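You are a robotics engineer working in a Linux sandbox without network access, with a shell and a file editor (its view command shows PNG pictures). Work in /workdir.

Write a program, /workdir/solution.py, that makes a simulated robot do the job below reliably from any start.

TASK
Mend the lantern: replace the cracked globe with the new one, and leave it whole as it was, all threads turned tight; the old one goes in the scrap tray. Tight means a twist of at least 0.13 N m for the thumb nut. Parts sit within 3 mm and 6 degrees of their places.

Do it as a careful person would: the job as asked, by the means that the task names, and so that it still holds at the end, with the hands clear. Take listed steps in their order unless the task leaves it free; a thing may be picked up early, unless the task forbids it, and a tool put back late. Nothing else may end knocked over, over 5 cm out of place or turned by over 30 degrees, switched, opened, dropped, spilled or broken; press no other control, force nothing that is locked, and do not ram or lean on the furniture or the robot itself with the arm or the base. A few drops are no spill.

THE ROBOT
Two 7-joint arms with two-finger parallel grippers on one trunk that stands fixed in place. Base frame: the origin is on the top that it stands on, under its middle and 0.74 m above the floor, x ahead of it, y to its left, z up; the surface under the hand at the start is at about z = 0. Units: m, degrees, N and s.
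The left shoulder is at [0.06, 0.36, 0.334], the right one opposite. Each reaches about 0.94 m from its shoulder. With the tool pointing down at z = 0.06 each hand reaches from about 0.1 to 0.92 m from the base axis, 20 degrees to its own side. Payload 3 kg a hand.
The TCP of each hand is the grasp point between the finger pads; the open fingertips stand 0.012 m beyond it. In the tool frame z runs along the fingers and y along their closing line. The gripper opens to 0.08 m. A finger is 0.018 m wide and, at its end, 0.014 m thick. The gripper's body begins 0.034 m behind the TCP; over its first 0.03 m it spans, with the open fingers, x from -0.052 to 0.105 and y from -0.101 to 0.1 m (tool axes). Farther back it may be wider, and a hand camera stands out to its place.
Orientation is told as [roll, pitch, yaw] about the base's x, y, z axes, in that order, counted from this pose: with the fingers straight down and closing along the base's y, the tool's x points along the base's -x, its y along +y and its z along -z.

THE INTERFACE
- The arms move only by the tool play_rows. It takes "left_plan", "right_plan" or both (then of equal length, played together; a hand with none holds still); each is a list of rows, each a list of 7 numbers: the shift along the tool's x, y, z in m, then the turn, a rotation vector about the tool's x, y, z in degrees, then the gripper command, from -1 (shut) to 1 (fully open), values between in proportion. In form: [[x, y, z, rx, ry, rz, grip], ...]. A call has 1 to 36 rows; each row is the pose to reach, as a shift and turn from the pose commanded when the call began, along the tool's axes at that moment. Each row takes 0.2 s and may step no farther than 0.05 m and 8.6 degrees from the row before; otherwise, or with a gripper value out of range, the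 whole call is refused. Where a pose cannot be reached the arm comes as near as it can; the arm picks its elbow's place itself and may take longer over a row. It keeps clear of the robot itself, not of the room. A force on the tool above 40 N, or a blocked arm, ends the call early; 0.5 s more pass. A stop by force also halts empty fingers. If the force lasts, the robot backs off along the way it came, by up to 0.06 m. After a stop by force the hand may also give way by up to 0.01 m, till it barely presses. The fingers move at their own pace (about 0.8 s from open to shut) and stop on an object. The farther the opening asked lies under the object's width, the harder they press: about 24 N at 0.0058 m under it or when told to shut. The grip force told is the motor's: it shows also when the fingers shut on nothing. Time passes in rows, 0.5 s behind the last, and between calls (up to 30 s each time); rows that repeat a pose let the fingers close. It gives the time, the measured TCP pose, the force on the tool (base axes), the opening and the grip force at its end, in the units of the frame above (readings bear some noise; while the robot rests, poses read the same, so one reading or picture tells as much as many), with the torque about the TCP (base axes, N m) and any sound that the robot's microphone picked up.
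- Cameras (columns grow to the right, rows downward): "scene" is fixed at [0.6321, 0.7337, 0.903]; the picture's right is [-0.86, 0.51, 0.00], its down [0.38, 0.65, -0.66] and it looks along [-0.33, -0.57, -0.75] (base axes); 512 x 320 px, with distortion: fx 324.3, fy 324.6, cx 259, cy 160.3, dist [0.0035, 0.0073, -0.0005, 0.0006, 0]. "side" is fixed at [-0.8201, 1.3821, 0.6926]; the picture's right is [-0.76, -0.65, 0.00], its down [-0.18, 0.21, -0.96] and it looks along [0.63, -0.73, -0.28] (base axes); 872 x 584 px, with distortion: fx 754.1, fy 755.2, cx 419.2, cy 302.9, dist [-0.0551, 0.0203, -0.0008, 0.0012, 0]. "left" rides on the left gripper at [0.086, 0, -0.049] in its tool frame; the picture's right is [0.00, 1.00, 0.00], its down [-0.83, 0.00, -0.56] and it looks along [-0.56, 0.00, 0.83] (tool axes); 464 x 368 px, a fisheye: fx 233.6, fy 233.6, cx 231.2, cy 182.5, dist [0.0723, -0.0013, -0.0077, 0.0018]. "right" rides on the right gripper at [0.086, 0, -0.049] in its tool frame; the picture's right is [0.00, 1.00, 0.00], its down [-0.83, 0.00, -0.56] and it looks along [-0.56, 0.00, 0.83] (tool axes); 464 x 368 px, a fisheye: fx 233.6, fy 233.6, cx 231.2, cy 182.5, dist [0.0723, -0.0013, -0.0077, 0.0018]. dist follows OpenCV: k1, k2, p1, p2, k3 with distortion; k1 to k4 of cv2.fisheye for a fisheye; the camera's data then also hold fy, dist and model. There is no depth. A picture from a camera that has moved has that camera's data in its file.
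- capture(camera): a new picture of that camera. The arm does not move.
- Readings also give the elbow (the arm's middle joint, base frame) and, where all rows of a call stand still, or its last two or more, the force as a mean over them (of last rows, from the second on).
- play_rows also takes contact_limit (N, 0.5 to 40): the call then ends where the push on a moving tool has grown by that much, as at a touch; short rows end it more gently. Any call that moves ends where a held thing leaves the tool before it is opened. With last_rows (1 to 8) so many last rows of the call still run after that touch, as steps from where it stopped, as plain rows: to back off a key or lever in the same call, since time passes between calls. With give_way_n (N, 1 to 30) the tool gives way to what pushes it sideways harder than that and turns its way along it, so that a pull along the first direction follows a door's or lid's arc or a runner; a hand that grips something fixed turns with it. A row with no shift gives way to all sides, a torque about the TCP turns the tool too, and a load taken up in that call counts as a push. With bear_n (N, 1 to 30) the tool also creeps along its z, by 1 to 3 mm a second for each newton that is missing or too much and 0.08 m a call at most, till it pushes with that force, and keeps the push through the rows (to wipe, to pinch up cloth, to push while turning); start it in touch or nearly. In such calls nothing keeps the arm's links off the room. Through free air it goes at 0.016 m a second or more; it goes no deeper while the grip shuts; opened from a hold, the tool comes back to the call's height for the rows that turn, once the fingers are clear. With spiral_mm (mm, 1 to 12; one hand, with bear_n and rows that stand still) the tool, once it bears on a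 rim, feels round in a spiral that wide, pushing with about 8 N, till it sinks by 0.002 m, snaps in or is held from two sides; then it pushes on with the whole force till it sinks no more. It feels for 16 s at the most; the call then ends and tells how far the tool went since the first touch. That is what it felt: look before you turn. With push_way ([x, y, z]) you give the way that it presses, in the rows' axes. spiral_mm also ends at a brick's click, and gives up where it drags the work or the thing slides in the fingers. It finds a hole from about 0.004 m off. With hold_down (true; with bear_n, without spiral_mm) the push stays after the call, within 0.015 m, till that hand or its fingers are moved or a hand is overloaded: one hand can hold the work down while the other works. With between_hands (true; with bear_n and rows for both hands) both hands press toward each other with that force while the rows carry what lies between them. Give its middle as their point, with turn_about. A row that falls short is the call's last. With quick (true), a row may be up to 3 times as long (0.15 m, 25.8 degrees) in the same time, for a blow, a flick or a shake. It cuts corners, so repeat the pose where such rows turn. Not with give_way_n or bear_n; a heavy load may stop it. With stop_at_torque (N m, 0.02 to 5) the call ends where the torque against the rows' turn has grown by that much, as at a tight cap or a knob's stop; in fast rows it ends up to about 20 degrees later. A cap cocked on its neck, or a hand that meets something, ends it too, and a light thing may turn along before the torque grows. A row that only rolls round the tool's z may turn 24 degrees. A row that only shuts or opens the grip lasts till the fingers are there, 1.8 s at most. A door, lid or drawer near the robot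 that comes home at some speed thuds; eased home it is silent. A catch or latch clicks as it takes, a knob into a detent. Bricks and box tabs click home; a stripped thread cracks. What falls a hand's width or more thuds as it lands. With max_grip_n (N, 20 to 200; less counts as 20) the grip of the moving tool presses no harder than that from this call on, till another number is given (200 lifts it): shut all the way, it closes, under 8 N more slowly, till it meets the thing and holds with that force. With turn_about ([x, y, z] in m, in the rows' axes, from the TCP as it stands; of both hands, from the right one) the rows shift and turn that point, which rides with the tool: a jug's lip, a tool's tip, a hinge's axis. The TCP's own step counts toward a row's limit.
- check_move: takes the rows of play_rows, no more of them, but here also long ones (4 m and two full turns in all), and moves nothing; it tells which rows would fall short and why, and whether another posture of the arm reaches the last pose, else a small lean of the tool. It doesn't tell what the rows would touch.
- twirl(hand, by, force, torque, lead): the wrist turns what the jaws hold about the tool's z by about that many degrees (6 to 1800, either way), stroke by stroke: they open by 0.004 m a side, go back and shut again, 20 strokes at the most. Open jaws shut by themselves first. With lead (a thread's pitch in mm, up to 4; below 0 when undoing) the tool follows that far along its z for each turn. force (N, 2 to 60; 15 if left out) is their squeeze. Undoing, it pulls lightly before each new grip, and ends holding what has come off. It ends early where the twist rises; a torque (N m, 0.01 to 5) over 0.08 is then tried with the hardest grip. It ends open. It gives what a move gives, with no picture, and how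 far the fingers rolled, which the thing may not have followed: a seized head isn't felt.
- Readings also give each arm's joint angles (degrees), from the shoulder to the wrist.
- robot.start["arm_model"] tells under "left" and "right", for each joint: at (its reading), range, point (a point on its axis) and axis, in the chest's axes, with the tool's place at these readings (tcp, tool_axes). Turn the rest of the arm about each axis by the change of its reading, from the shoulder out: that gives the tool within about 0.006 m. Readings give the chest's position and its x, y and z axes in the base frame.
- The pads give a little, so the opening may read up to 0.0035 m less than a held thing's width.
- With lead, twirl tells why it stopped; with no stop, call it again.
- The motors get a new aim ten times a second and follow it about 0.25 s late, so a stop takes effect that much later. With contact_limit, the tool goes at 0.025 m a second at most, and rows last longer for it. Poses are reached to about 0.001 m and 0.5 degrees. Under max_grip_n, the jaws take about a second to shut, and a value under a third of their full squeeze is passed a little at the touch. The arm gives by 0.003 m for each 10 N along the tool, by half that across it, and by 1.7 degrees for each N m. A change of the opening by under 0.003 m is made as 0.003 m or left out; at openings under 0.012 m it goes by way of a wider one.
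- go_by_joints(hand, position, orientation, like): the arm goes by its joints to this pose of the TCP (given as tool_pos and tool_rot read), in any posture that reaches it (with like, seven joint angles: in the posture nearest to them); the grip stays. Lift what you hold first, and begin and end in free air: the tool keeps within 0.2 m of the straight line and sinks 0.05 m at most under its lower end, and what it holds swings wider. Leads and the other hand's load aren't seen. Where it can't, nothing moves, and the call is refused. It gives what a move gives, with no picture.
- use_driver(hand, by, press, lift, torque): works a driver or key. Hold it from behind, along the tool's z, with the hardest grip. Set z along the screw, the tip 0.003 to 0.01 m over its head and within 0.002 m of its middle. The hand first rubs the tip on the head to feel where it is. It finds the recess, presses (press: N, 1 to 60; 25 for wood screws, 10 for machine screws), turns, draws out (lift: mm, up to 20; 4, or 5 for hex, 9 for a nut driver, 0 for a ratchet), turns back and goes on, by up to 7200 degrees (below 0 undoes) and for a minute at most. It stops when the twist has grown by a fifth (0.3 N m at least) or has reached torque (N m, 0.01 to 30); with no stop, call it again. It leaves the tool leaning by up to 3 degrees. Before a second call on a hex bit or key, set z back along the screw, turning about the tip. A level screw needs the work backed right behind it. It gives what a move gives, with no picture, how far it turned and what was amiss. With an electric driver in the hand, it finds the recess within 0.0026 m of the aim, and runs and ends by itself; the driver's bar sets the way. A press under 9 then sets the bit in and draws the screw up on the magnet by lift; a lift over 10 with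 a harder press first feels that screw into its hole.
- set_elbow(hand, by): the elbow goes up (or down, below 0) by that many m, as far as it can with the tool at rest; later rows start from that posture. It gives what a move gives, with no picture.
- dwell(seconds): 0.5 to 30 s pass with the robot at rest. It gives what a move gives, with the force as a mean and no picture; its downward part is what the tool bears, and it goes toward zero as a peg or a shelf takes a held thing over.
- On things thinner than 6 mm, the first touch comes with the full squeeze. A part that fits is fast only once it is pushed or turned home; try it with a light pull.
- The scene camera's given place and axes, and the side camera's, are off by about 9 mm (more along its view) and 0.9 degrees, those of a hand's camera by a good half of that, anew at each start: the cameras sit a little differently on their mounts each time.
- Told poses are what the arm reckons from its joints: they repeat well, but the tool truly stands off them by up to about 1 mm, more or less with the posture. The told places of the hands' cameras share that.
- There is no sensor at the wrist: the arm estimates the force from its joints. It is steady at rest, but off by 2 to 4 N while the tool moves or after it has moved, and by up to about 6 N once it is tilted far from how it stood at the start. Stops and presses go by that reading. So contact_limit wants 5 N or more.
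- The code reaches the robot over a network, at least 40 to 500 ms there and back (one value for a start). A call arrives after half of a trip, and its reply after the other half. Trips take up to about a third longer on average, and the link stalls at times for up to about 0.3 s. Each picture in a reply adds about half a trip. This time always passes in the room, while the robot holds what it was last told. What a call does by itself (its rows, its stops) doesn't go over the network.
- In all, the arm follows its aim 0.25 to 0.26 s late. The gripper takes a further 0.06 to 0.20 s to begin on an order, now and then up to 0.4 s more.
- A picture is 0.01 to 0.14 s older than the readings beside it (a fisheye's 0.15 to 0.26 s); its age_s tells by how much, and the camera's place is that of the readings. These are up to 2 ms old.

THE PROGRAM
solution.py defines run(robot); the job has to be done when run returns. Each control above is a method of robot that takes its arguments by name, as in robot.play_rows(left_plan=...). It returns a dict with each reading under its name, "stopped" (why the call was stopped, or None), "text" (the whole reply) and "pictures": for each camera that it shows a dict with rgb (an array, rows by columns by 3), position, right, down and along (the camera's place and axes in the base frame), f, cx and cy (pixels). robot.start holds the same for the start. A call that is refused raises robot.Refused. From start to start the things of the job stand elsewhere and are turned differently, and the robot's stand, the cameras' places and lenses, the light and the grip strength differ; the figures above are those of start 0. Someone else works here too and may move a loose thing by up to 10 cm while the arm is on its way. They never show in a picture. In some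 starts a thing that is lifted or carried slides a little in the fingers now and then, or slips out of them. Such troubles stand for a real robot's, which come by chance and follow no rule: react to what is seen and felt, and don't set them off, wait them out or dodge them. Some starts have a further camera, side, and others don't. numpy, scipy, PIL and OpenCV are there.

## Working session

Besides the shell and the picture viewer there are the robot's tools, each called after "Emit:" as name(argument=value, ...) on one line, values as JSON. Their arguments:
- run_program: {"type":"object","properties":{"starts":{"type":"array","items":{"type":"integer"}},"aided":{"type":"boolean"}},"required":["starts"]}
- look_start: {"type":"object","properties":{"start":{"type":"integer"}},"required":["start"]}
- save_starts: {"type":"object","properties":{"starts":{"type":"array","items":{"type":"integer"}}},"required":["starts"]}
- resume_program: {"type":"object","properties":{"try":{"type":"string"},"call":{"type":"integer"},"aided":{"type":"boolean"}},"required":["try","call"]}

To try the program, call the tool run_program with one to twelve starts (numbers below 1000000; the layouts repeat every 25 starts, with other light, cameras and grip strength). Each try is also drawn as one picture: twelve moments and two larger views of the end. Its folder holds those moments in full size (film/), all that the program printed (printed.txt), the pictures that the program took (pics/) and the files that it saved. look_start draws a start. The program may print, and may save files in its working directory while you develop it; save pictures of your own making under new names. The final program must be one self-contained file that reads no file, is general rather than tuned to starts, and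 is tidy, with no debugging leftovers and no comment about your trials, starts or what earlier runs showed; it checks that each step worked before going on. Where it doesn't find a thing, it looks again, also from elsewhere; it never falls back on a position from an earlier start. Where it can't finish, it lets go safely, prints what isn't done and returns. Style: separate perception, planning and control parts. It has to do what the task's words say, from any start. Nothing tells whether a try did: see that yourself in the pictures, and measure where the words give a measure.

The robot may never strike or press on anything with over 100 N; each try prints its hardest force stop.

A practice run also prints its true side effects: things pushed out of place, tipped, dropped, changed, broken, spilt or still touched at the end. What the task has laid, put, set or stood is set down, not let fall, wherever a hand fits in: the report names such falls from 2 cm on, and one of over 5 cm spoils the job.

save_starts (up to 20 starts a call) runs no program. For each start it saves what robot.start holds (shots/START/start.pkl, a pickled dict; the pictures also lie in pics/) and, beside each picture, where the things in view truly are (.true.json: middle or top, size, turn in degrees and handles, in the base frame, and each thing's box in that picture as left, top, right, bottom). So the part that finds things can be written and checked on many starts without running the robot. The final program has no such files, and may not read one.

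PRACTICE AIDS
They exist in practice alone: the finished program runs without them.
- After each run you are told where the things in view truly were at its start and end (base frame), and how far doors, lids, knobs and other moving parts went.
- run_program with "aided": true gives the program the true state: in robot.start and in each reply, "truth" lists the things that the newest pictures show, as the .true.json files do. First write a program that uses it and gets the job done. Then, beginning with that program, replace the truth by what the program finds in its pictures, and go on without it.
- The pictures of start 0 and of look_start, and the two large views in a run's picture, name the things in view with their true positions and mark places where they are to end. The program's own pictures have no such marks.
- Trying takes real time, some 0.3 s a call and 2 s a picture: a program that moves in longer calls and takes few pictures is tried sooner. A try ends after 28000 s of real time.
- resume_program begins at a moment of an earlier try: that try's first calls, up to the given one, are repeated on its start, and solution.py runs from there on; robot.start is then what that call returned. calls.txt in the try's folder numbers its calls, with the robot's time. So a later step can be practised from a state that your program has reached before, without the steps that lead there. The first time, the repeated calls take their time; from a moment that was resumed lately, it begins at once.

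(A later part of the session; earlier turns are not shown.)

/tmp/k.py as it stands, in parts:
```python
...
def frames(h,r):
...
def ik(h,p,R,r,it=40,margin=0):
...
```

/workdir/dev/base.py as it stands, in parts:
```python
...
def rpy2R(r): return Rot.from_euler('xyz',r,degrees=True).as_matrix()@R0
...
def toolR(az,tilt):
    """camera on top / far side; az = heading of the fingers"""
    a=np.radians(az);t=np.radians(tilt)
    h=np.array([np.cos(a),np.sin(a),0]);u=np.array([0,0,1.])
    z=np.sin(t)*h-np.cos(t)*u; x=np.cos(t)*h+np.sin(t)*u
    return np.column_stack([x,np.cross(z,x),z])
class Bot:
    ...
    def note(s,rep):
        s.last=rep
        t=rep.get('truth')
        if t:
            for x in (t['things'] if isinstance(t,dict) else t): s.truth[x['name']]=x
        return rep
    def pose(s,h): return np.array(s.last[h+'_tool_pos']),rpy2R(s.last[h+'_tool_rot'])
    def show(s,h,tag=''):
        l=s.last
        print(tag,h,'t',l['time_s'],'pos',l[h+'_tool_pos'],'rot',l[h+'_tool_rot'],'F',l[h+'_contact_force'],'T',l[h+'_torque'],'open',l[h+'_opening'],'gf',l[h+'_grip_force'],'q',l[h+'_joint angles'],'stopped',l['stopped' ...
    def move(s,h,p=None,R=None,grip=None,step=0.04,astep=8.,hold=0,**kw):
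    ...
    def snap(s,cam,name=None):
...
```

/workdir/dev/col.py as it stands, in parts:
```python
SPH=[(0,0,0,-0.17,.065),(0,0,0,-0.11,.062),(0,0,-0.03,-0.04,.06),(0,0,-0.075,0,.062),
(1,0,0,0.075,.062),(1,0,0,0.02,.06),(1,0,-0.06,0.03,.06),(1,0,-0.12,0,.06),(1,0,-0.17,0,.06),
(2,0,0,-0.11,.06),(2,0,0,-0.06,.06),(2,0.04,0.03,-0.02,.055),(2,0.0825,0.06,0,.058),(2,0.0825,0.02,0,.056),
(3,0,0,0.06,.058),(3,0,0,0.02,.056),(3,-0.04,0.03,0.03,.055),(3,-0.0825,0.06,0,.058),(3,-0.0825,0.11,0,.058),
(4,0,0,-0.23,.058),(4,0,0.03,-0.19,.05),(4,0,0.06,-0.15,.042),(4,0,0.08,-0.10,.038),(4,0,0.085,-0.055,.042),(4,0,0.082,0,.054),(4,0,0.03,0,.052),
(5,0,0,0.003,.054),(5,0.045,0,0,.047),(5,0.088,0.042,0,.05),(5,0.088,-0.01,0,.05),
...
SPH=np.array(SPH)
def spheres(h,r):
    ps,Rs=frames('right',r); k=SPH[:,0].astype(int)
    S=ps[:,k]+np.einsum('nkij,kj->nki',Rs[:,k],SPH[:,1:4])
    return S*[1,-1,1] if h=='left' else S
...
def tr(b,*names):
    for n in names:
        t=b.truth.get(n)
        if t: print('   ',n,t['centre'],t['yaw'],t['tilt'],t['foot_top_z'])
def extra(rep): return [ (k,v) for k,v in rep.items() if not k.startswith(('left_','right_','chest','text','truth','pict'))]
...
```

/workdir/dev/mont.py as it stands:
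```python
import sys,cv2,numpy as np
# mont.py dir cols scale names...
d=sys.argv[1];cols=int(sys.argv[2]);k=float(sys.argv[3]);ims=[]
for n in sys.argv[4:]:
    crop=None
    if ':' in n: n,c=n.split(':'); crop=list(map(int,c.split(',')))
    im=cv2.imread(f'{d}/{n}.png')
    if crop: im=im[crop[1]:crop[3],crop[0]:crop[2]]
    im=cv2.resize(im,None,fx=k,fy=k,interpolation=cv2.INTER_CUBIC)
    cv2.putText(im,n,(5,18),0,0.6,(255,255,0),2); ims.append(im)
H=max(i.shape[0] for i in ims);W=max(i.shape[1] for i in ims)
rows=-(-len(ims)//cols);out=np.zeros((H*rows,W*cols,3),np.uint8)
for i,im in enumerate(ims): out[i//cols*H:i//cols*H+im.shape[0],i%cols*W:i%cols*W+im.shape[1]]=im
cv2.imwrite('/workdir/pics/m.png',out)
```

View /workdir/pics/m.png

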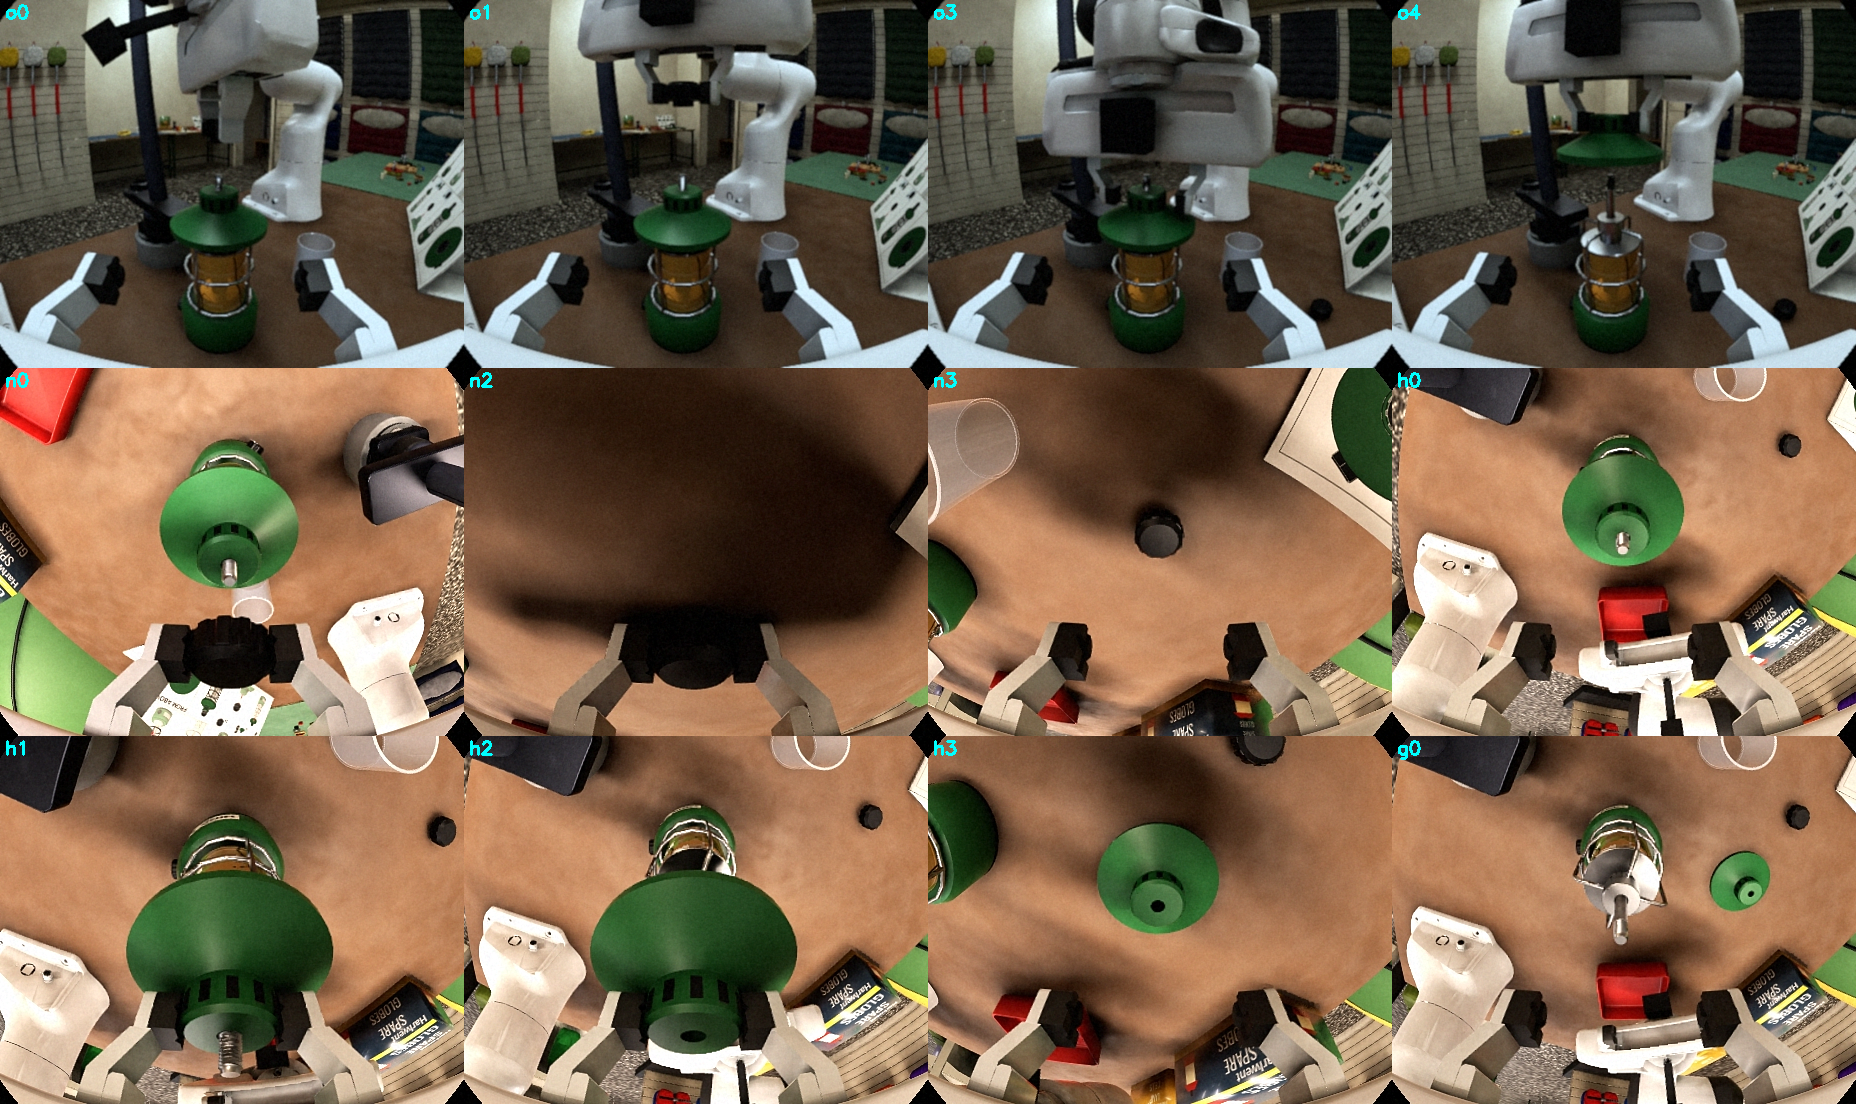

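```bash
cd /workdir/dev; tail -4 ../runs/006_start0/calls.txt; cat > e5.py <<'E'
def run(robot):
    b=Bot(robot)
    h='left'; o='right'
    L=np.array([0.1883,-0.0372])
    b.grip[h]=0.6
    b.move(h,[*L,0.205],rpy2R([0,0,-80]),step=0.02); b.snap(h,'g1')
    b.move(h,[0.3,0.1,0.36]); b.show(h)
    R=toolR(135,90); a=R[:,2]
    b.move(o,np.array([*L,0.13])-0.1*a,R); b.show(o); b.snap(o,'o0')
    b.move(o,np.array([*L,0.085])-0.06*a,R); b.show(o); b.snap(o,'o1')
    b.move(o,np.array([*L,0.1])-0.03*a,R,step=0.01,contact_limit=6); b.show(o); b.snap(o,'o2')
    R=toolR(135,75)
    b.move(o,np.array([*L,0.14])-0.03*a,R,step=0.01,contact_limit=6); b.show(o); b.snap(o,'o3')
    b.move(o,np.array([*L,0.144]),R,step=0.01,contact_limit=6); b.show(o); b.snap(o,'o4')
    b.move(o,grip=-1,max_grip_n=20); b.show(o); b.snap(o,'o5'); tr(b,'wire guard','lantern reflector')
    b.move(o,np.array([*L,0.2]),R,step=0.01,contact_limit=6); b.show(o); b.snap(o,'o6'); tr(b,'wire guard','lantern reflector')
    b.move(o,np.array([*L,0.30]),R,step=0.01,contact_limit=6); b.show(o); b.snap(o,'o7'); tr(b,'wire guard','lantern reflector')
    b.snap(h,'l7')
E
cat base.py kin.py col.py e5.py > ../solution.py
```

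```text
47 267.5 s play_rows
48 269.4 s play_rows
49 269.6 s capture
50 269.9 s capture
```

Emit:
resume_program(try="runs/006_start0", call=48, aided=true)

```text
start 0: the program ran to its end; ended at 295 s after 20 calls; force stops 0; side effects: lamp guard is still touched; picture: runs/007_start0/film.png
truly, at the start (base frame, m): lantern base middle [0.187, -0.039, 0.095], turned -124.0 degrees; new globe middle [0.224, 0.122, 0.035], turned -163.0 degrees; lantern reflector middle [0.189, -0.037, 0.126], turned -124.0 degrees; wire guard middle [0.189, -0.037, 0.101], turned -124.0 degrees; lantern hood middle [0.189, -0.037, 0.158], turned -124.0 degrees; thumb nut middle [0.189, -0.037, 0.186], turned -124.0 degrees; cracked globe middle [0.189, -0.037, 0.087], turned -124.0 degrees; lamp scrap top [0.339, -0.261, 0.004], turned -59.0 degrees; spare globes box middle [0.6, -0.15, 0.045], turned -89.0 degrees; lamp cells box middle [0.6, -0.39, 0.035], turned -92.0 degrees
truly, at the end (base frame, m): lantern base middle [0.187, -0.039, 0.095], turned -124.0 degrees; new globe middle [0.224, 0.122, 0.035], turned -163.0 degrees; lantern reflector middle [0.188, -0.037, 0.126], turned -124.0 degrees; wire guard middle [0.187, -0.036, 0.257], turned -135.0 degrees; lantern hood middle [0.36, 0.001, 0.018], turned -123.0 degrees; thumb nut middle [0.36, 0.121, 0.01], turned -105.0 degrees; cracked globe middle [0.188, -0.037, 0.087], turned -124.0 degrees; lamp scrap top [0.339, -0.261, 0.004], turned -59.0 degrees; scrap tray middle [0.339, -0.261, 0.018], turned -59.0 degrees; leaflet middle [0.454, 0.418, 0.133], turned -81.0 degrees
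 left t 273.0 pos [0.2997, 0.0996, 0.3607] rot [-0.2, 0.0, -79.9] F [2.2, 0.1, -1.8] T [0.06, 0.16, -0.18] open 0.0637 gf 0.0 q [28.0, -37.9, 16.8, 148.4, 11.2, 68.8, -42.6] stopped None
 right t 274.3 pos [0.2588, -0.1086, 0.1299] rot [16.1, 90.0, -28.8] F [0.6, 3.0, 0.5] T [-0.05, 0.11, 0.43] open 0.08 gf 0.1 q [-15.8, 29.0, 29.4, 147.1, 53.6, 82.8, 13.8] stopped None
 right t 275.7 pos [0.2306, -0.0794, 0.0849] rot [80.0, 90.0, 35.2] F [-0.5, 1.3, -0.6] T [0.09, 0.08, 0.21] open 0.08 gf 0.1 q [-11.3, 38.3, 29.8, 145.9, 56.6, 74.7, 9.5] stopped None
 right t 278.1 pos [0.2095, -0.0589, 0.0997] rot [10.1, 89.9, -34.8] F [0.0, 1.6, 0.9] T [0.06, -0.22, 0.25] open 0.08 gf 0.1 q [-10.3, 35.7, 33.5, 148.9, 61.5, 73.3, 9.0] stopped None
 right t 280.7 pos [0.2099, -0.0584, 0.1407] rot [0.3, 74.8, -44.5] F [0.6, 0.9, -0.9] T [-0.06, 0.08, 0.16] open 0.08 gf 0.2 q [-9.9, 13.1, 40.6, 156.8, 69.1, 70.8, 15.8] stopped None
 right t 283.0 pos [0.1879, -0.0372, 0.144] rot [0.2, 74.9, -44.5] F [0.8, 1.4, 0.0] T [-0.03, -0.09, 0.32] open 0.08 gf 0.0 q [-7.4, 12.0, 43.8, 157.9, 74.8, 69.7, 15.4] stopped None
 right t 285.8 pos [0.1883, -0.0375, 0.1438] rot [0.2, 74.9, -44.6] F [0.3, 0.7, 0.4] T [0.06, -0.04, 0.2] open 0.0256 gf 18.4 q [-7.4, 12.1, 43.7, 157.9, 74.7, 69.7, 15.4] stopped None
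    wire guard [0.188, -0.037, 0.101] -135.0 0 [0.052, 0.149]
    lantern reflector [0.188, -0.037, 0.126] -124.0 0 [0.115, 0.136]
 right t 289.1 pos [0.1882, -0.0377, 0.2001] rot [0.2, 74.9, -44.6] F [-0.6, 1.4, -0.2] T [-0.02, 0.02, 0.03] open 0.0256 gf 18.3 q [-7.8, -4.9, 44.7, 160.6, 77.9, 82.4, 22.3] stopped None
    wire guard [0.187, -0.037, 0.157] -135.0 0 [0.109, 0.206]
    lantern reflector [0.188, -0.037, 0.126] -124.0 0 [0.115, 0.136]
 right t 294.1 pos [0.1877, -0.0374, 0.3004] rot [0.2, 74.9, -44.7] F [-0.1, 0.3, -0.2] T [-0.03, -0.03, 0.09] open 0.0256 gf 18.3 q [-4.4, -28.7, 37.9, 161.4, 79.9, 100.9, 36.7] stopped None
    wire guard [0.187, -0.036, 0.257] -135.0 0 [0.209, 0.306]
    lantern reflector [0.188, -0.037, 0.126] -124.0 0 [0.115, 0.136]
```

```bash
cd /workdir; python3 dev/mont.py runs/007_start0 4 2 o0:120,60,350,340 o1:120,20,350,300 o2:120,60,350,340 o3:120,88,350,368 o4:120,88,350,368 o5:120,88,350,368 o7:120,88,350,368 g1:120,40,350,320; python3 -c "
import cv2,numpy as np
im=cv2.imread('/workdir/pics/m.png'); cv2.imwrite('/workdir/pics/m.png',(255*(im/255.)**0.7).astype(np.uint8))"
```

```text
(no output)
```

View /workdir/pics/m.png

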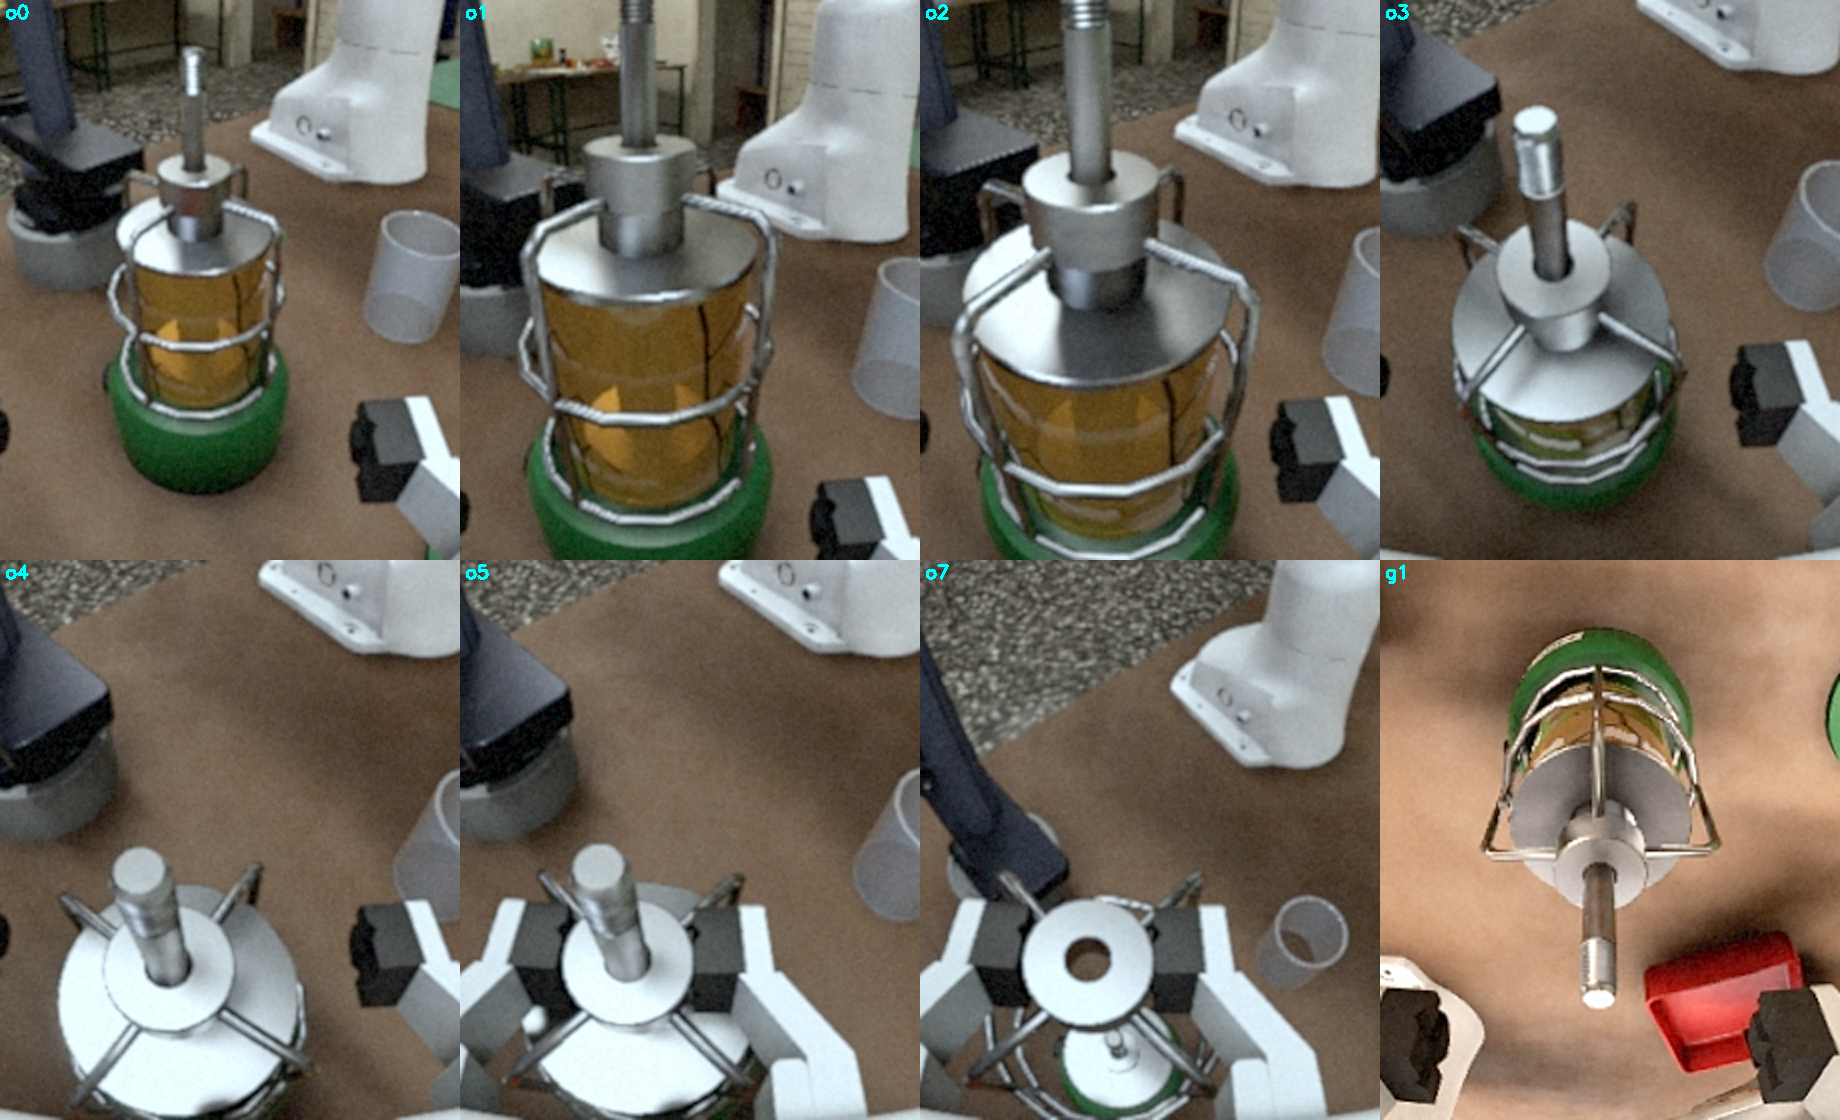

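```bash
cd /workdir/dev; tail -4 ../runs/007_start0/calls.txt; cat > e6.py <<'E'
def sh(b,h,tag=''):
    l=b.last; print(tag,l[h+'_tool_pos'],'F',l[h+'_contact_force'],'T',l[h+'_torque'],'op',l[h+'_opening'],l[h+'_grip_force'],(l['stopped'] or '')[:60])
def run(robot):
    b=Bot(robot)
    h='left'; o='right'
    L=np.array([0.1883,-0.0372])
    b.grip[o]=-1; b.grip[h]=0.6
    R=toolR(135,75); a=np.array([np.cos(np.radians(135)),np.sin(np.radians(135))])
    for off in (0,0.001,0.002,0.003,0.004):
        P=L+off*a
        b.move(o,[*P,0.203],R,step=0.02); sh(b,o,'pre')
        b.move(o,[*P,0.180],R,step=0.002,contact_limit=5); sh(b,o,off); b.snap(o,f'i{int(off*1000)}'); tr(b,'wire guard','lantern base')
        b.move(o,[*P,0.203],R,step=0.01)
    b.move(o,[*L,0.30],R,step=0.02)
    P=np.array([0.28,-0.13])
    b.move(o,[*P,0.30]); b.move(o,[*P,0.11]);b.move(o,[*P,0.085],step=0.005,contact_limit=5); b.show(o); 
    b.move(o,grip=0.3); b.snap(o,'gp'); tr(b,'wire guard','lantern base')
    b.move(o,[*P,0.2]); b.snap(o,'gq')
E
cat base.py kin.py col.py e6.py > ../solution.py
cat base.py kin.py col.py > /tmp/k.py; cat >> /tmp/k.py <<'E'
def emu(h,r0,p,R,n=20):
    ps,Rs=frames(h,r0); p0,Rc=ps[0,7],Rs[0,7]; rv=Rot.from_matrix(Rc.T@R).as_rotvec(); r=np.array([r0],float)
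    for k in range(1,n+1): r,e=ik(h,p0+(np.array(p)-p0)*k/n,Rc@Rot.from_rotvec(rv*k/n).as_matrix(),r,it=3)
    return r[0].round(1)
Q=[[-21.3, 35.5, 28.5, 141.7, 50.4, 99.5, 15.5],[-15.8, 29.0, 29.4, 147.1, 53.6, 82.8, 13.8],[-11.3, 38.3, 29.8, 145.9, 56.6, 74.7, 9.5],[-10.3, 35.7, 33.5, 148.9, 61.5, 73.3, 9.0],[-9.9, 13.1, 40.6, 156.8, 69.1, 70.8, 15.8],[-7.4, 12.0, 43.8, 157.9, 74.8, 69.7, 15.4],[-7.8, -4.9, 44.7, 160.6, 77.9, 82.4, 22.3],[-4.4, -28.7, 37.9, 161.4, 79.9, 100.9, 36.7]]
for a,c in zip(Q,Q[1:]):
    ps,Rs=frames('right',c); print(emu('right',a,ps[0,7],Rs[0,7])-c)
Q=[[26.9, 12.2, 4.9, 97.5, -1.1, 70.2, 32.0],[17.9, -40.9, 7.8, 153.7, -15.7, 61.2, 77.8]]
for a,c in zip(Q,Q[1:]):
    ps,Rs=frames('left',c); print(emu('left',a,ps[0,7],Rs[0,7])-c)
Q=[[-7.9, -16.6, -0.6, 122.7, -0.3, 73.9, -8.4],[43.7, -57.9, 29.4, 173.8, 32.9, 53.4, -25.5]]
for a,c in zip(Q,Q[1:]):
    ps,Rs=frames('right',c); print(emu('right',a,ps[0,7],Rs[0,7])-c)
E
python3 /tmp/k.py
```

```text
65 289.3 s capture
66 294.1 s play_rows
67 294.3 s capture
68 294.6 s capture
[-0.2  0.1  0.2  0.  -0.1 -0.1  0.1]
[0. 0. 0. 0. 0. 0. 0.]
[0. 0. 0. 0. 0. 0. 0.]
[-0.1  0.   0.1  0.   0.   0.   0. ]
[-0.1  0.   0.1  0.   0.   0.   0. ]
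[-0.4  0.   0.4  0.   0.   0.   0. ]
[ 0.5  0.2 -0.5  0.  -0.1 -0.3  0. ]
[ 0.9  0.1 -0.8  0.  -0.7  0.2  0.5]
[ 2.1  0.8 -2.3  0.2 -2.5 -1.1  1.8]
```

Emit:
resume_program(try="runs/007_start0", call=66, aided=true)

```text
start 0: the program ran to its end; ended at 326 s after 28 calls; force stops 0; side effects: none; picture: runs/008_start0/film.png
truly, at the start (base frame, m): lantern base middle [0.187, -0.039, 0.095], turned -124.0 degrees; new globe middle [0.224, 0.122, 0.035], turned -163.0 degrees; lantern reflector middle [0.189, -0.037, 0.126], turned -124.0 degrees; wire guard middle [0.189, -0.037, 0.101], turned -124.0 degrees; lantern hood middle [0.189, -0.037, 0.158], turned -124.0 degrees; thumb nut middle [0.189, -0.037, 0.186], turned -124.0 degrees; cracked globe middle [0.189, -0.037, 0.087], turned -124.0 degrees; lamp scrap top [0.339, -0.261, 0.004], turned -59.0 degrees; spare globes box middle [0.6, -0.15, 0.045], turned -89.0 degrees; lamp cells box middle [0.6, -0.39, 0.035], turned -92.0 degrees
truly, at the end (base frame, m): lantern base middle [0.187, -0.039, 0.095], turned -124.0 degrees; new globe middle [0.224, 0.122, 0.035], turned -163.0 degrees; lantern reflector middle [0.188, -0.036, 0.126], turned -124.0 degrees; wire guard middle [0.281, -0.13, 0.048], turned -135.0 degrees; lantern hood middle [0.36, 0.001, 0.018], turned -123.0 degrees; thumb nut middle [0.36, 0.121, 0.01], turned -105.0 degrees; cracked globe middle [0.188, -0.036, 0.087], turned -124.0 degrees; lamp scrap top [0.339, -0.261, 0.004], turned -59.0 degrees; scrap tray middle [0.339, -0.261, 0.018], turned -59.0 degrees; spare globes box middle [0.6, -0.15, 0.045], turned -89.0 degrees; lamp cells box middle [0.6, -0.39, 0.035], turned -92.0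 degrees; leaflet middle [0.454, 0.418, 0.133], turned -81.0 degrees
pre [0.1889, -0.0373, 0.2022] F [0.0, 1.1, -0.4] T [-0.13, 0.09, 0.34] op 0.0256 18.1 
0 [0.1882, -0.0375, 0.1794] F [0.4, 1.0, -0.9] T [-0.13, 0.05, 0.25] op 0.0256 18.1 
    wire guard [0.188, -0.036, 0.136] -135.0 0 [0.088, 0.185]
    lantern base [0.187, -0.039, 0.095] -124.0 0 [0.0, 0.19]
pre [0.1882, -0.0363, 0.2024] F [1.1, 1.8, -1.3] T [0.05, 0.04, 0.31] op 0.0256 18.5 
0.001 [0.1882, -0.0368, 0.1957] F [-0.1, 0.1, 1.2] T [-0.18, -0.12, 0.1] op 0.0256 17.6 stopped in row 6 (right hand): the force on the tool changed
    wire guard [0.188, -0.036, 0.152] -135.0 0 [0.104, 0.201]
    lantern base [0.187, -0.039, 0.095] -124.0 0 [0.0, 0.19]
pre [0.187, -0.036, 0.2029] F [0.1, 0.6, -1.9] T [0.02, 0.17, 0.1] op 0.0256 18.8 
0.002 [0.1869, -0.0361, 0.1969] F [1.8, 0.7, -0.4] T [-0.07, -0.07, 0.32] op 0.0256 18.0 stopped in row 5 (right hand): the force on the tool changed
    wire guard [0.186, -0.035, 0.154] -135.0 0 [0.105, 0.202]
    lantern base [0.187, -0.039, 0.095] -124.0 0 [0.0, 0.19]
pre [0.1859, -0.0341, 0.2027] F [1.5, 1.7, 0.1] T [-0.12, 0.05, 0.39] op 0.0256 18.2 
0.003 [0.1855, -0.034, 0.1977] F [0.8, 1.4, 0.2] T [-0.12, 0.0, 0.39] op 0.0256 18.1 stopped in row 5 (right hand): the force on the tool changed
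    wire guard [0.185, -0.033, 0.155] -135.0 0 [0.106, 0.203]
    lantern base [0.187, -0.039, 0.095] -124.0 0 [0.0, 0.19]
pre [0.1854, -0.0351, 0.2028] F [0.2, 0.2, -2.1] T [0.01, 0.23, 0.0] op 0.0256 18.7 
0.004 [0.1854, -0.0351, 0.1977] F [0.7, 1.9, 0.0] T [-0.07, 0.11, 0.35] op 0.0256 18.4 stopped in row 5 (right hand): the force on the tool changed
    wire guard [0.185, -0.034, 0.155] -135.0 0 [0.106, 0.203]
    lantern base [0.187, -0.039, 0.095] -124.0 0 [0.0, 0.19]
 right t 322.9 pos [0.2803, -0.13, 0.0918] rot [0.0, 74.9, -45.2] F [1.5, 0.9, -0.1] T [-0.07, 0.1, 0.26] open 0.0256 gf 18.4 q [-13.4, 25.5, 27.1, 148.0, 51.5, 71.0, 14.5] stopped stopped in row 5 (right hand): the force on the tool changed by as much as was asked; the commanded pose now lies on the row's line, as far along as the tool got
    wire guard [0.281, -0.13, 0.048] -135.0 0 [-0.001, 0.096]
    lantern base [0.187, -0.039, 0.095] -124.0 0 [0.0, 0.19]
```

```bash
cd /workdir/dev; cat >> col.py <<'E'
def sh(b,h,tag=''):
    l=b.last; print(tag,'t',l['time_s'],l[h+'_tool_pos'],'F',l[h+'_contact_force'],'T',l[h+'_torque'],'op',l[h+'_opening'],l[h+'_grip_force'],(l['stopped'] or '')[:90])
def fine(b,h,p,R=None,n=3,tol=0.0002,verbose=True):
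    p=np.array(p,float); b.move(h,p,R,step=0.02)
    for k in range(n):
        e=p-b.pose(h)[0]
        if verbose: print('  e',(e*1000).round(1),end='')
        if np.linalg.norm(e[:2])<tol: break
        b.move(h,b.cmd[h][0]+e)
    if verbose: print('  e',((p-b.pose(h)[0])*1000).round(1),'cmd off',((b.cmd[h][0]-p)*1000).round(1))
E
cat > e7.py <<'E'
def run(robot):
    b=Bot(robot)
    h='left'; o='right'
    L=np.array([0.1882,-0.0375])
    b.grip[o]=-1; b.grip[h]=0.6
    R=toolR(135,75); a=np.array([np.cos(np.radians(135)),np.sin(np.radians(135))]); c=np.array([-a[1],a[0]])
    for off in (0.001*a,-0.001*a,0.001*c,0.002*a,-0.002*a,0.002*c):
        P=L+off
        fine(b,o,[*P,0.203],R)
        b.move(o,b.cmd[o][0]-[0,0,0.02],R,step=0.002,contact_limit=15); sh(b,o,off); b.snap(o); tr(b,'wire guard','lantern base')
        b.move(o,b.cmd[o][0]*[1,1,0]+[0,0,0.203],R,step=0.01)
    for off in (0.003*a,-0.003*c):
        P=L+off
        fine(b,o,[*P,0.2],R)
        rep=b.note(robot.play_rows(right_plan=[[0,0,0,0,0,0,-1]]*10,bear_n=8,spiral_mm=6,push_way=[float(x) for x in R.T@[0,0,-1]]))
        b.cmd[o]=b.pose(o); print(extra(rep)); sh(b,o,off); b.snap(o); tr(b,'wire guard','lantern base')
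        b.move(o,b.cmd[o][0]*[1,1,0]+[0,0,0.203],R,step=0.01)
E
cat base.py kin.py col.py e7.py > ../solution.py
```

```text
(no output)
```

Emit:
resume_program(try="runs/007_start0", call=66, aided=true)

```text
start 0: the program ran to its end; ended at 367 s after 50 calls; force stops 0; side effects: lamp guard is still touched; picture: runs/009_start0/film.png
truly, at the start (base frame, m): lantern base middle [0.187, -0.039, 0.095], turned -124.0 degrees; new globe middle [0.224, 0.122, 0.035], turned -163.0 degrees; lantern reflector middle [0.189, -0.037, 0.126], turned -124.0 degrees; wire guard middle [0.189, -0.037, 0.101], turned -124.0 degrees; lantern hood middle [0.189, -0.037, 0.158], turned -124.0 degrees; thumb nut middle [0.189, -0.037, 0.186], turned -124.0 degrees; cracked globe middle [0.189, -0.037, 0.087], turned -124.0 degrees; lamp scrap top [0.339, -0.261, 0.004], turned -59.0 degrees; spare globes box middle [0.6, -0.15, 0.045], turned -89.0 degrees; lamp cells box middle [0.6, -0.39, 0.035], turned -92.0 degrees
truly, at the end (base frame, m): lantern base middle [0.187, -0.039, 0.095], turned -124.0 degrees; new globe middle [0.224, 0.122, 0.035], turned -163.0 degrees; lantern reflector middle [0.188, -0.036, 0.126], turned -124.0 degrees; wire guard middle [0.188, -0.036, 0.157], turned -135.0 degrees; lantern hood middle [0.36, 0.001, 0.018], turned -123.0 degrees; thumb nut middle [0.36, 0.121, 0.01], turned -105.0 degrees; cracked globe middle [0.188, -0.036, 0.087], turned -124.0 degrees; lamp scrap top [0.339, -0.261, 0.004], turned -59.0 degrees; scrap tray middle [0.339, -0.261, 0.018], turned -59.0 degrees; leaflet middle [0.454, 0.418, 0.133], turned -81.0 degrees
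2 
    wire guard [0.188, -0.037, 0.14] -135.0 0 [0.092, 0.189]
    lantern base [0.187, -0.039, 0.095] -124.0 0 [0.0, 0.19]
  e [0.3 0.2 1. ]  e [ 0.2  0.2 -0.2]  e [-0.4 -0.8  0.1]  e [-0.6  0.5 -0.9] cmd off [ 0.1 -0.4  0.9]
[-0.00070711 -0.00070711] t 315.1 [0.1883, -0.0384, 0.1834] F [0.0, 1.9, -1.3] T [-0.04, 0.15, 0.29] op 0.0256 18.3 
    wire guard [0.188, -0.037, 0.14] -135.0 0 [0.092, 0.189]
    lantern base [0.187, -0.039, 0.095] -124.0 0 [0.0, 0.19]
  e [-0.1 -0.4  0.8]  e [ 0.6  0.4 -0.2]  e [-0.4  0.2  0.1]  e [-0.3  0.2  0.1] cmd off [0.1 0.2 0.7]
[-0.00141421  0.00141421] t 323.0 [0.1875, -0.0368, 0.1832] F [2.2, -1.0, -0.5] T [-0.12, 0.03, 0.28] op 0.0256 18.1 
    wire guard [0.187, -0.036, 0.14] -135.0 0 [0.091, 0.188]
    lantern base [0.186, -0.039, 0.095] -124.0 0 [0.0, 0.19]
  e [0.2 0.1 0.4]  e [ 0.1 -0.   0.4]  e [ 0.1 -0.   0.4] cmd off [0.2 0.1 0.4]
[ 0.00141421 -0.00141421] t 329.0 [0.1897, -0.0385, 0.183] F [-0.8, 2.8, -0.3] T [-0.11, 0.1, 0.45] op 0.0256 18.2 
    wire guard [0.189, -0.038, 0.14] -135.0 0 [0.091, 0.188]
    lantern base [0.187, -0.039, 0.095] -124.0 0 [0.0, 0.19]
  e [-0.3 -0.   0.6]  e [-0.4 -0.1  0.5]  e [ 0.3  0.4 -0.3]  e [-0.4 -0.3 -0.2] cmd off [-0.4  0.3  0.8]
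[-0.00141421 -0.00141421] t 336.6 [0.1868, -0.0386, 0.1831] F [2.3, 0.8, 0.3] T [0.01, 0.07, 0.36] op 0.0256 18.2 
    wire guard [0.186, -0.038, 0.14] -135.0 0 [0.091, 0.188]
    lantern base [0.186, -0.04, 0.095] -124.0 0 [0.0, 0.191]
  e [0.1 0.3 1. ]  e [-0.1  0.   0. ]  e [-0.1  0.   0. ] cmd off [0.1 0.3 1. ]
[('stopped', None), ('time_s', 349.2), ("right joints allow a turn about the tool's z of", [100.0, -310.0]), ('the right tool went since the first touch', [0.0013, -0.0019, -0.053])]
[-0.00212132  0.00212132] t 349.2 [0.188, -0.0379, 0.1438] F [-0.2, 0.7, 5.0] T [-0.13, 0.05, 0.34] op 0.0256 17.6 
    wire guard [0.187, -0.037, 0.101] -135.0 0 [0.052, 0.149]
    lantern base [0.187, -0.039, 0.095] -124.0 0 [0.0, 0.19]
  e [0.6 0.  1.8]  e [-0.1 -1.  -0.2]  e [-0.2  0.6  0.3]  e [-0.2  0.6  0.3] cmd off [ 0.4 -0.3  1.9]
[('stopped', None), ('time_s', 364.6), ("right joints allow a turn about the tool's z of", [100.0, -310.0]), ('the right tool went since the first touch', [-0.0015, -0.0012, -0.0524])]
[0.00212132 0.00212132] t 364.6 [0.1884, -0.0372, 0.1438] F [-0.2, -1.2, 14.3] T [0.04, 0.15, 0.29] op 0.0256 18.7 
    wire guard [0.188, -0.036, 0.101] -135.0 0 [0.052, 0.149]
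    lantern base [0.187, -0.039, 0.095] -124.0 0 [0.0, 0.19]
```

```bash
cd /workdir/dev; cat > e8.py <<'E'
def run(robot):
    b=Bot(robot)
    h='left'; o='right'
    L=np.array([0.1882,-0.0372])
    b.grip[o]=-1; b.grip[h]=0.6
    b.move(h,[0.35,0.3,0.45])
    P=np.array([0.32,0.08]); R=toolR(120,75)
    b.move(o,[*P,0.30],R); b.move(o,[*P,0.11]);b.move(o,[*P,0.085],step=0.005,contact_limit=5); b.show(o); 
    b.move(o,grip=0.3); 
    b.move(o,[*P,0.26],grip=1); b.snap(o,'gq')
    R=toolR(135,75); a=np.array([np.cos(np.radians(135)),np.sin(np.radians(135))])
    b.move(o,[*(L-0.07*a),0.26],R); b.snap(o,'r0')
    b.move(o,[*(L-0.07*a),0.103],R); b.snap(o,'r1')
    b.move(o,[*(L-0.002*a),0.103],R,step=0.01,contact_limit=6); sh(b,o); b.snap(o,'r2')
    b.move(o,grip=-1,max_grip_n=20); sh(b,o); b.snap(o,'r3'); tr(b,'cracked globe','lantern reflector','lantern base')
    b.move(o,b.cmd[o][0]+[0,0,0.03],step=0.005,contact_limit=6); sh(b,o); b.snap(o,'r4'); tr(b,'cracked globe','lantern reflector','lantern base')
    b.move(o,b.cmd[o][0]*[1,1,0]+[0,0,0.27],step=0.01,contact_limit=6); sh(b,o); b.snap(o,'r5'); tr(b,'cracked globe','lantern reflector','lantern base')
    T=np.array([0.339,-0.261]); R=toolR(100,75)
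    b.move(o,[*(L-0.1*a),0.27]); b.snap(o,'r6'); b.show(o)
    P=np.array([0.33,-0.10]); R=toolR(120,75)
    b.move(o,[*P,0.27],R); b.move(o,[*P,0.07]); b.move(o,[*P,0.04],step=0.005,contact_limit=5); b.show(o); tr(b,'cracked globe','lantern reflector')
    b.move(o,grip=1); b.move(o,[*P,0.2]); b.snap(o,'r7')
    R=toolR(135,85)
    b.move(o,[*(L-0.07*a),0.2],R); b.snap(o,'r8')
    b.move(o,[*(L-0.03*a),0.09],R); b.snap(o,'r9'); b.show(o)
E
cat base.py kin.py col.py e8.py > ../solution.py
```

```text
(no output)
```

Emit:
resume_program(try="runs/007_start0", call=66, aided=true)

```text
start 0: the program ran to its end; ended at 336 s after 31 calls; force stops 1, the hardest at 95 N; side effects: lamp reflector is still touched; picture: runs/010_start0/film.png
truly, at the start (base frame, m): lantern base middle [0.187, -0.039, 0.095], turned -124.0 degrees; new globe middle [0.224, 0.122, 0.035], turned -163.0 degrees; lantern reflector middle [0.189, -0.037, 0.126], turned -124.0 degrees; wire guard middle [0.189, -0.037, 0.101], turned -124.0 degrees; lantern hood middle [0.189, -0.037, 0.158], turned -124.0 degrees; thumb nut middle [0.189, -0.037, 0.186], turned -124.0 degrees; cracked globe middle [0.189, -0.037, 0.087], turned -124.0 degrees; lamp scrap top [0.339, -0.261, 0.004], turned -59.0 degrees; spare globes box middle [0.6, -0.15, 0.045], turned -89.0 degrees; lamp cells box middle [0.6, -0.39, 0.035], turned -92.0 degrees
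truly, at the end (base frame, m): lantern base middle [0.187, -0.039, 0.095], turned -124.0 degrees; new globe middle [0.224, 0.122, 0.035], turned -163.0 degrees; lantern reflector middle [0.329, -0.097, 0.074], turned -140.0 degrees; wire guard middle [0.32, 0.081, 0.048], turned -150.0 degrees; lantern hood middle [0.36, 0.001, 0.018], turned -123.0 degrees; thumb nut middle [0.36, 0.121, 0.01], turned -105.0 degrees; cracked globe middle [0.329, -0.098, 0.035], turned -139.0 degrees; scrap tray middle [0.34, -0.262, 0.018], turned -59.0 degrees; leaflet middle [0.454, 0.418, 0.133], turned -81.0 degrees; spare globes box middle [0.6, -0.15, 0.045], turned -89.0 degrees
 right t 301.2 pos [0.3205, 0.0803, 0.0906] rot [0.3, 75.0, -59.8] F [0.6, 1.5, 1.0] T [-0.22, 0.1, 0.3] open 0.0256 gf 19.0 q [0.0, 38.6, 40.2, 132.6, 81.5, 51.9, 18.6] stopped stopped in row 5 (right hand): the force on the tool changed by as much as was asked; the commanded pose now lies on the row's line, as far along as the tool got
 t 312.1 [0.1898, -0.0394, 0.1031] F [1.3, 0.5, -1.3] T [0.04, 0.11, 0.2] op 0.0797 0.1 
 t 314.3 [0.1896, -0.0393, 0.1031] F [1.2, 0.5, -0.9] T [0.01, 0.06, 0.2] op 0.0554 18.5 
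    cracked globe [0.188, -0.037, 0.087] -124.0 0 [0.052, 0.122]
    lantern reflector [0.188, -0.037, 0.126] -124.0 0 [0.115, 0.136]
    lantern base [0.187, -0.039, 0.095] -124.0 0 [0.0, 0.19]
 t 316.8 [0.189, -0.0395, 0.133] F [-0.4, 1.1, -2.2] T [0.0, 0.06, 0.14] op 0.0554 18.6 
    cracked globe [0.188, -0.037, 0.117] -124.0 0 [0.082, 0.152]
    lantern reflector [0.188, -0.037, 0.156] -124.0 0 [0.145, 0.166]
    lantern base [0.187, -0.039, 0.095] -124.0 0 [0.0, 0.19]
 t 323.3 [0.1895, -0.0391, 0.27] F [0.3, 1.5, -1.2] T [-0.11, 0.0, 0.06] op 0.0554 18.6 
    cracked globe [0.188, -0.037, 0.255] -124.0 0 [0.22, 0.29]
    lantern reflector [0.188, -0.037, 0.293] -124.0 0 [0.283, 0.304]
    lantern base [0.187, -0.039, 0.095] -124.0 0 [0.0, 0.19]
 right t 324.9 pos [0.2593, -0.1089, 0.2702] rot [0.0, 75.3, -44.9] F [-0.2, 2.8, -2.8] T [0.01, 0.17, 0.31] open 0.0554 gf 18.5 q [-21.7, -14.3, 38.4, 155.0, 62.6, 100.4, 27.6] stopped None
 right t 329.6 pos [0.3306, -0.101, 0.0678] rot [-0.5, 74.9, -60.6] F [1.3, 0.5, -2.3] T [-0.12, 0.22, 0.2] open 0.0554 gf 18.2 q [-20.1, 33.7, 33.4, 144.4, 62.3, 61.3, 14.3] stopped stopped in row 2 (right hand): the force on the tool changed by as much as was asked; the commanded pose now lies on the row's line, as far along as the tool got
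    cracked globe [0.33, -0.099, 0.052] -139.0 0 [0.016, 0.087]
    lantern reflector [0.33, -0.098, 0.09] -139.0 0 [0.079, 0.101]
 right t 335.7 pos [0.2096, -0.0595, 0.0965] rot [4.2, 85.3, -40.5] F [1.4, 1.6, 1.4] T [-0.01, -0.01, 0.41] open 0.08 gf 0.1 q [-14.6, 34.8, 38.6, 150.6, 60.6, 67.3, 10.6] stopped stopped in row 3 (right hand): the force on the tool passed its limit at 95 N (the readings are from after the stop); the commanded pose is now the measured one
```

```bash
cd /workdir/dev; cat base.py kin.py col.py > /tmp/k.py; cat >> /tmp/k.py <<'E'
S=spheres('right',[-20.1, 33.7, 33.4, 144.4, 62.3, 61.3, 14.3])[0]
for s,r in zip(S,SPH):
    if s[2]-r[4]<0.08: print(r,s.round(3),round(s[2]-r[4],3))
E
python3 /tmp/k.py; cd ..;python3 dev/mont.py runs/010_start0 4 1.8 r0:120,88,350,368 r2:100,88,360,368 r3:100,88,360,368 r5:100,88,360,368 r6:100,20,360,300 r7:100,88,360,368 r8:120,20,350,300 r9:100,40,360,320; python3 -c "
import cv2,numpy as np
im=cv2.imread('/workdir/pics/m.png'); cv2.imwrite('/workdir/pics/m.png',(255*(im/255.)**0.7).astype(np.uint8))"
```

```text
[ 5.     0.088 -0.01   0.     0.05 ] [ 0.426 -0.266  0.119] 0.069
[6.    0.    0.    0.075 0.05 ] [ 0.395 -0.212  0.102] 0.052
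[6.    0.045 0.045 0.085 0.03 ] [ 0.335 -0.235  0.1  ] 0.07
[6.    0.06  0.06  0.085 0.022] [ 0.316 -0.246  0.1  ] 0.078
[ 7.     0.    -0.075 -0.064  0.034] [ 0.297 -0.192  0.085] 0.051
[ 7.     0.    -0.075 -0.09   0.034] [ 0.309 -0.214  0.091] 0.057
[ 7.     0.    -0.038 -0.064  0.034] [ 0.329 -0.174  0.085] 0.051
[ 7.     0.    -0.038 -0.09   0.034] [ 0.341 -0.196  0.091] 0.057
[ 7.     0.     0.    -0.064  0.034] [ 0.362 -0.155  0.085] 0.051
[ 7.     0.     0.    -0.09   0.034] [ 0.374 -0.177  0.091] 0.057
[ 7.     0.     0.038 -0.064  0.034] [ 0.395 -0.136  0.085] 0.051
[ 7.     0.     0.038 -0.09   0.034] [ 0.407 -0.158  0.091] 0.057
[ 7.     0.     0.075 -0.064  0.034] [ 0.427 -0.118  0.085] 0.051
[ 7.     0.     0.075 -0.09   0.034] [ 0.439 -0.139  0.091] 0.057
[ 7.    -0.036  0.    -0.062  0.024] [ 0.366 -0.161  0.049] 0.025
```

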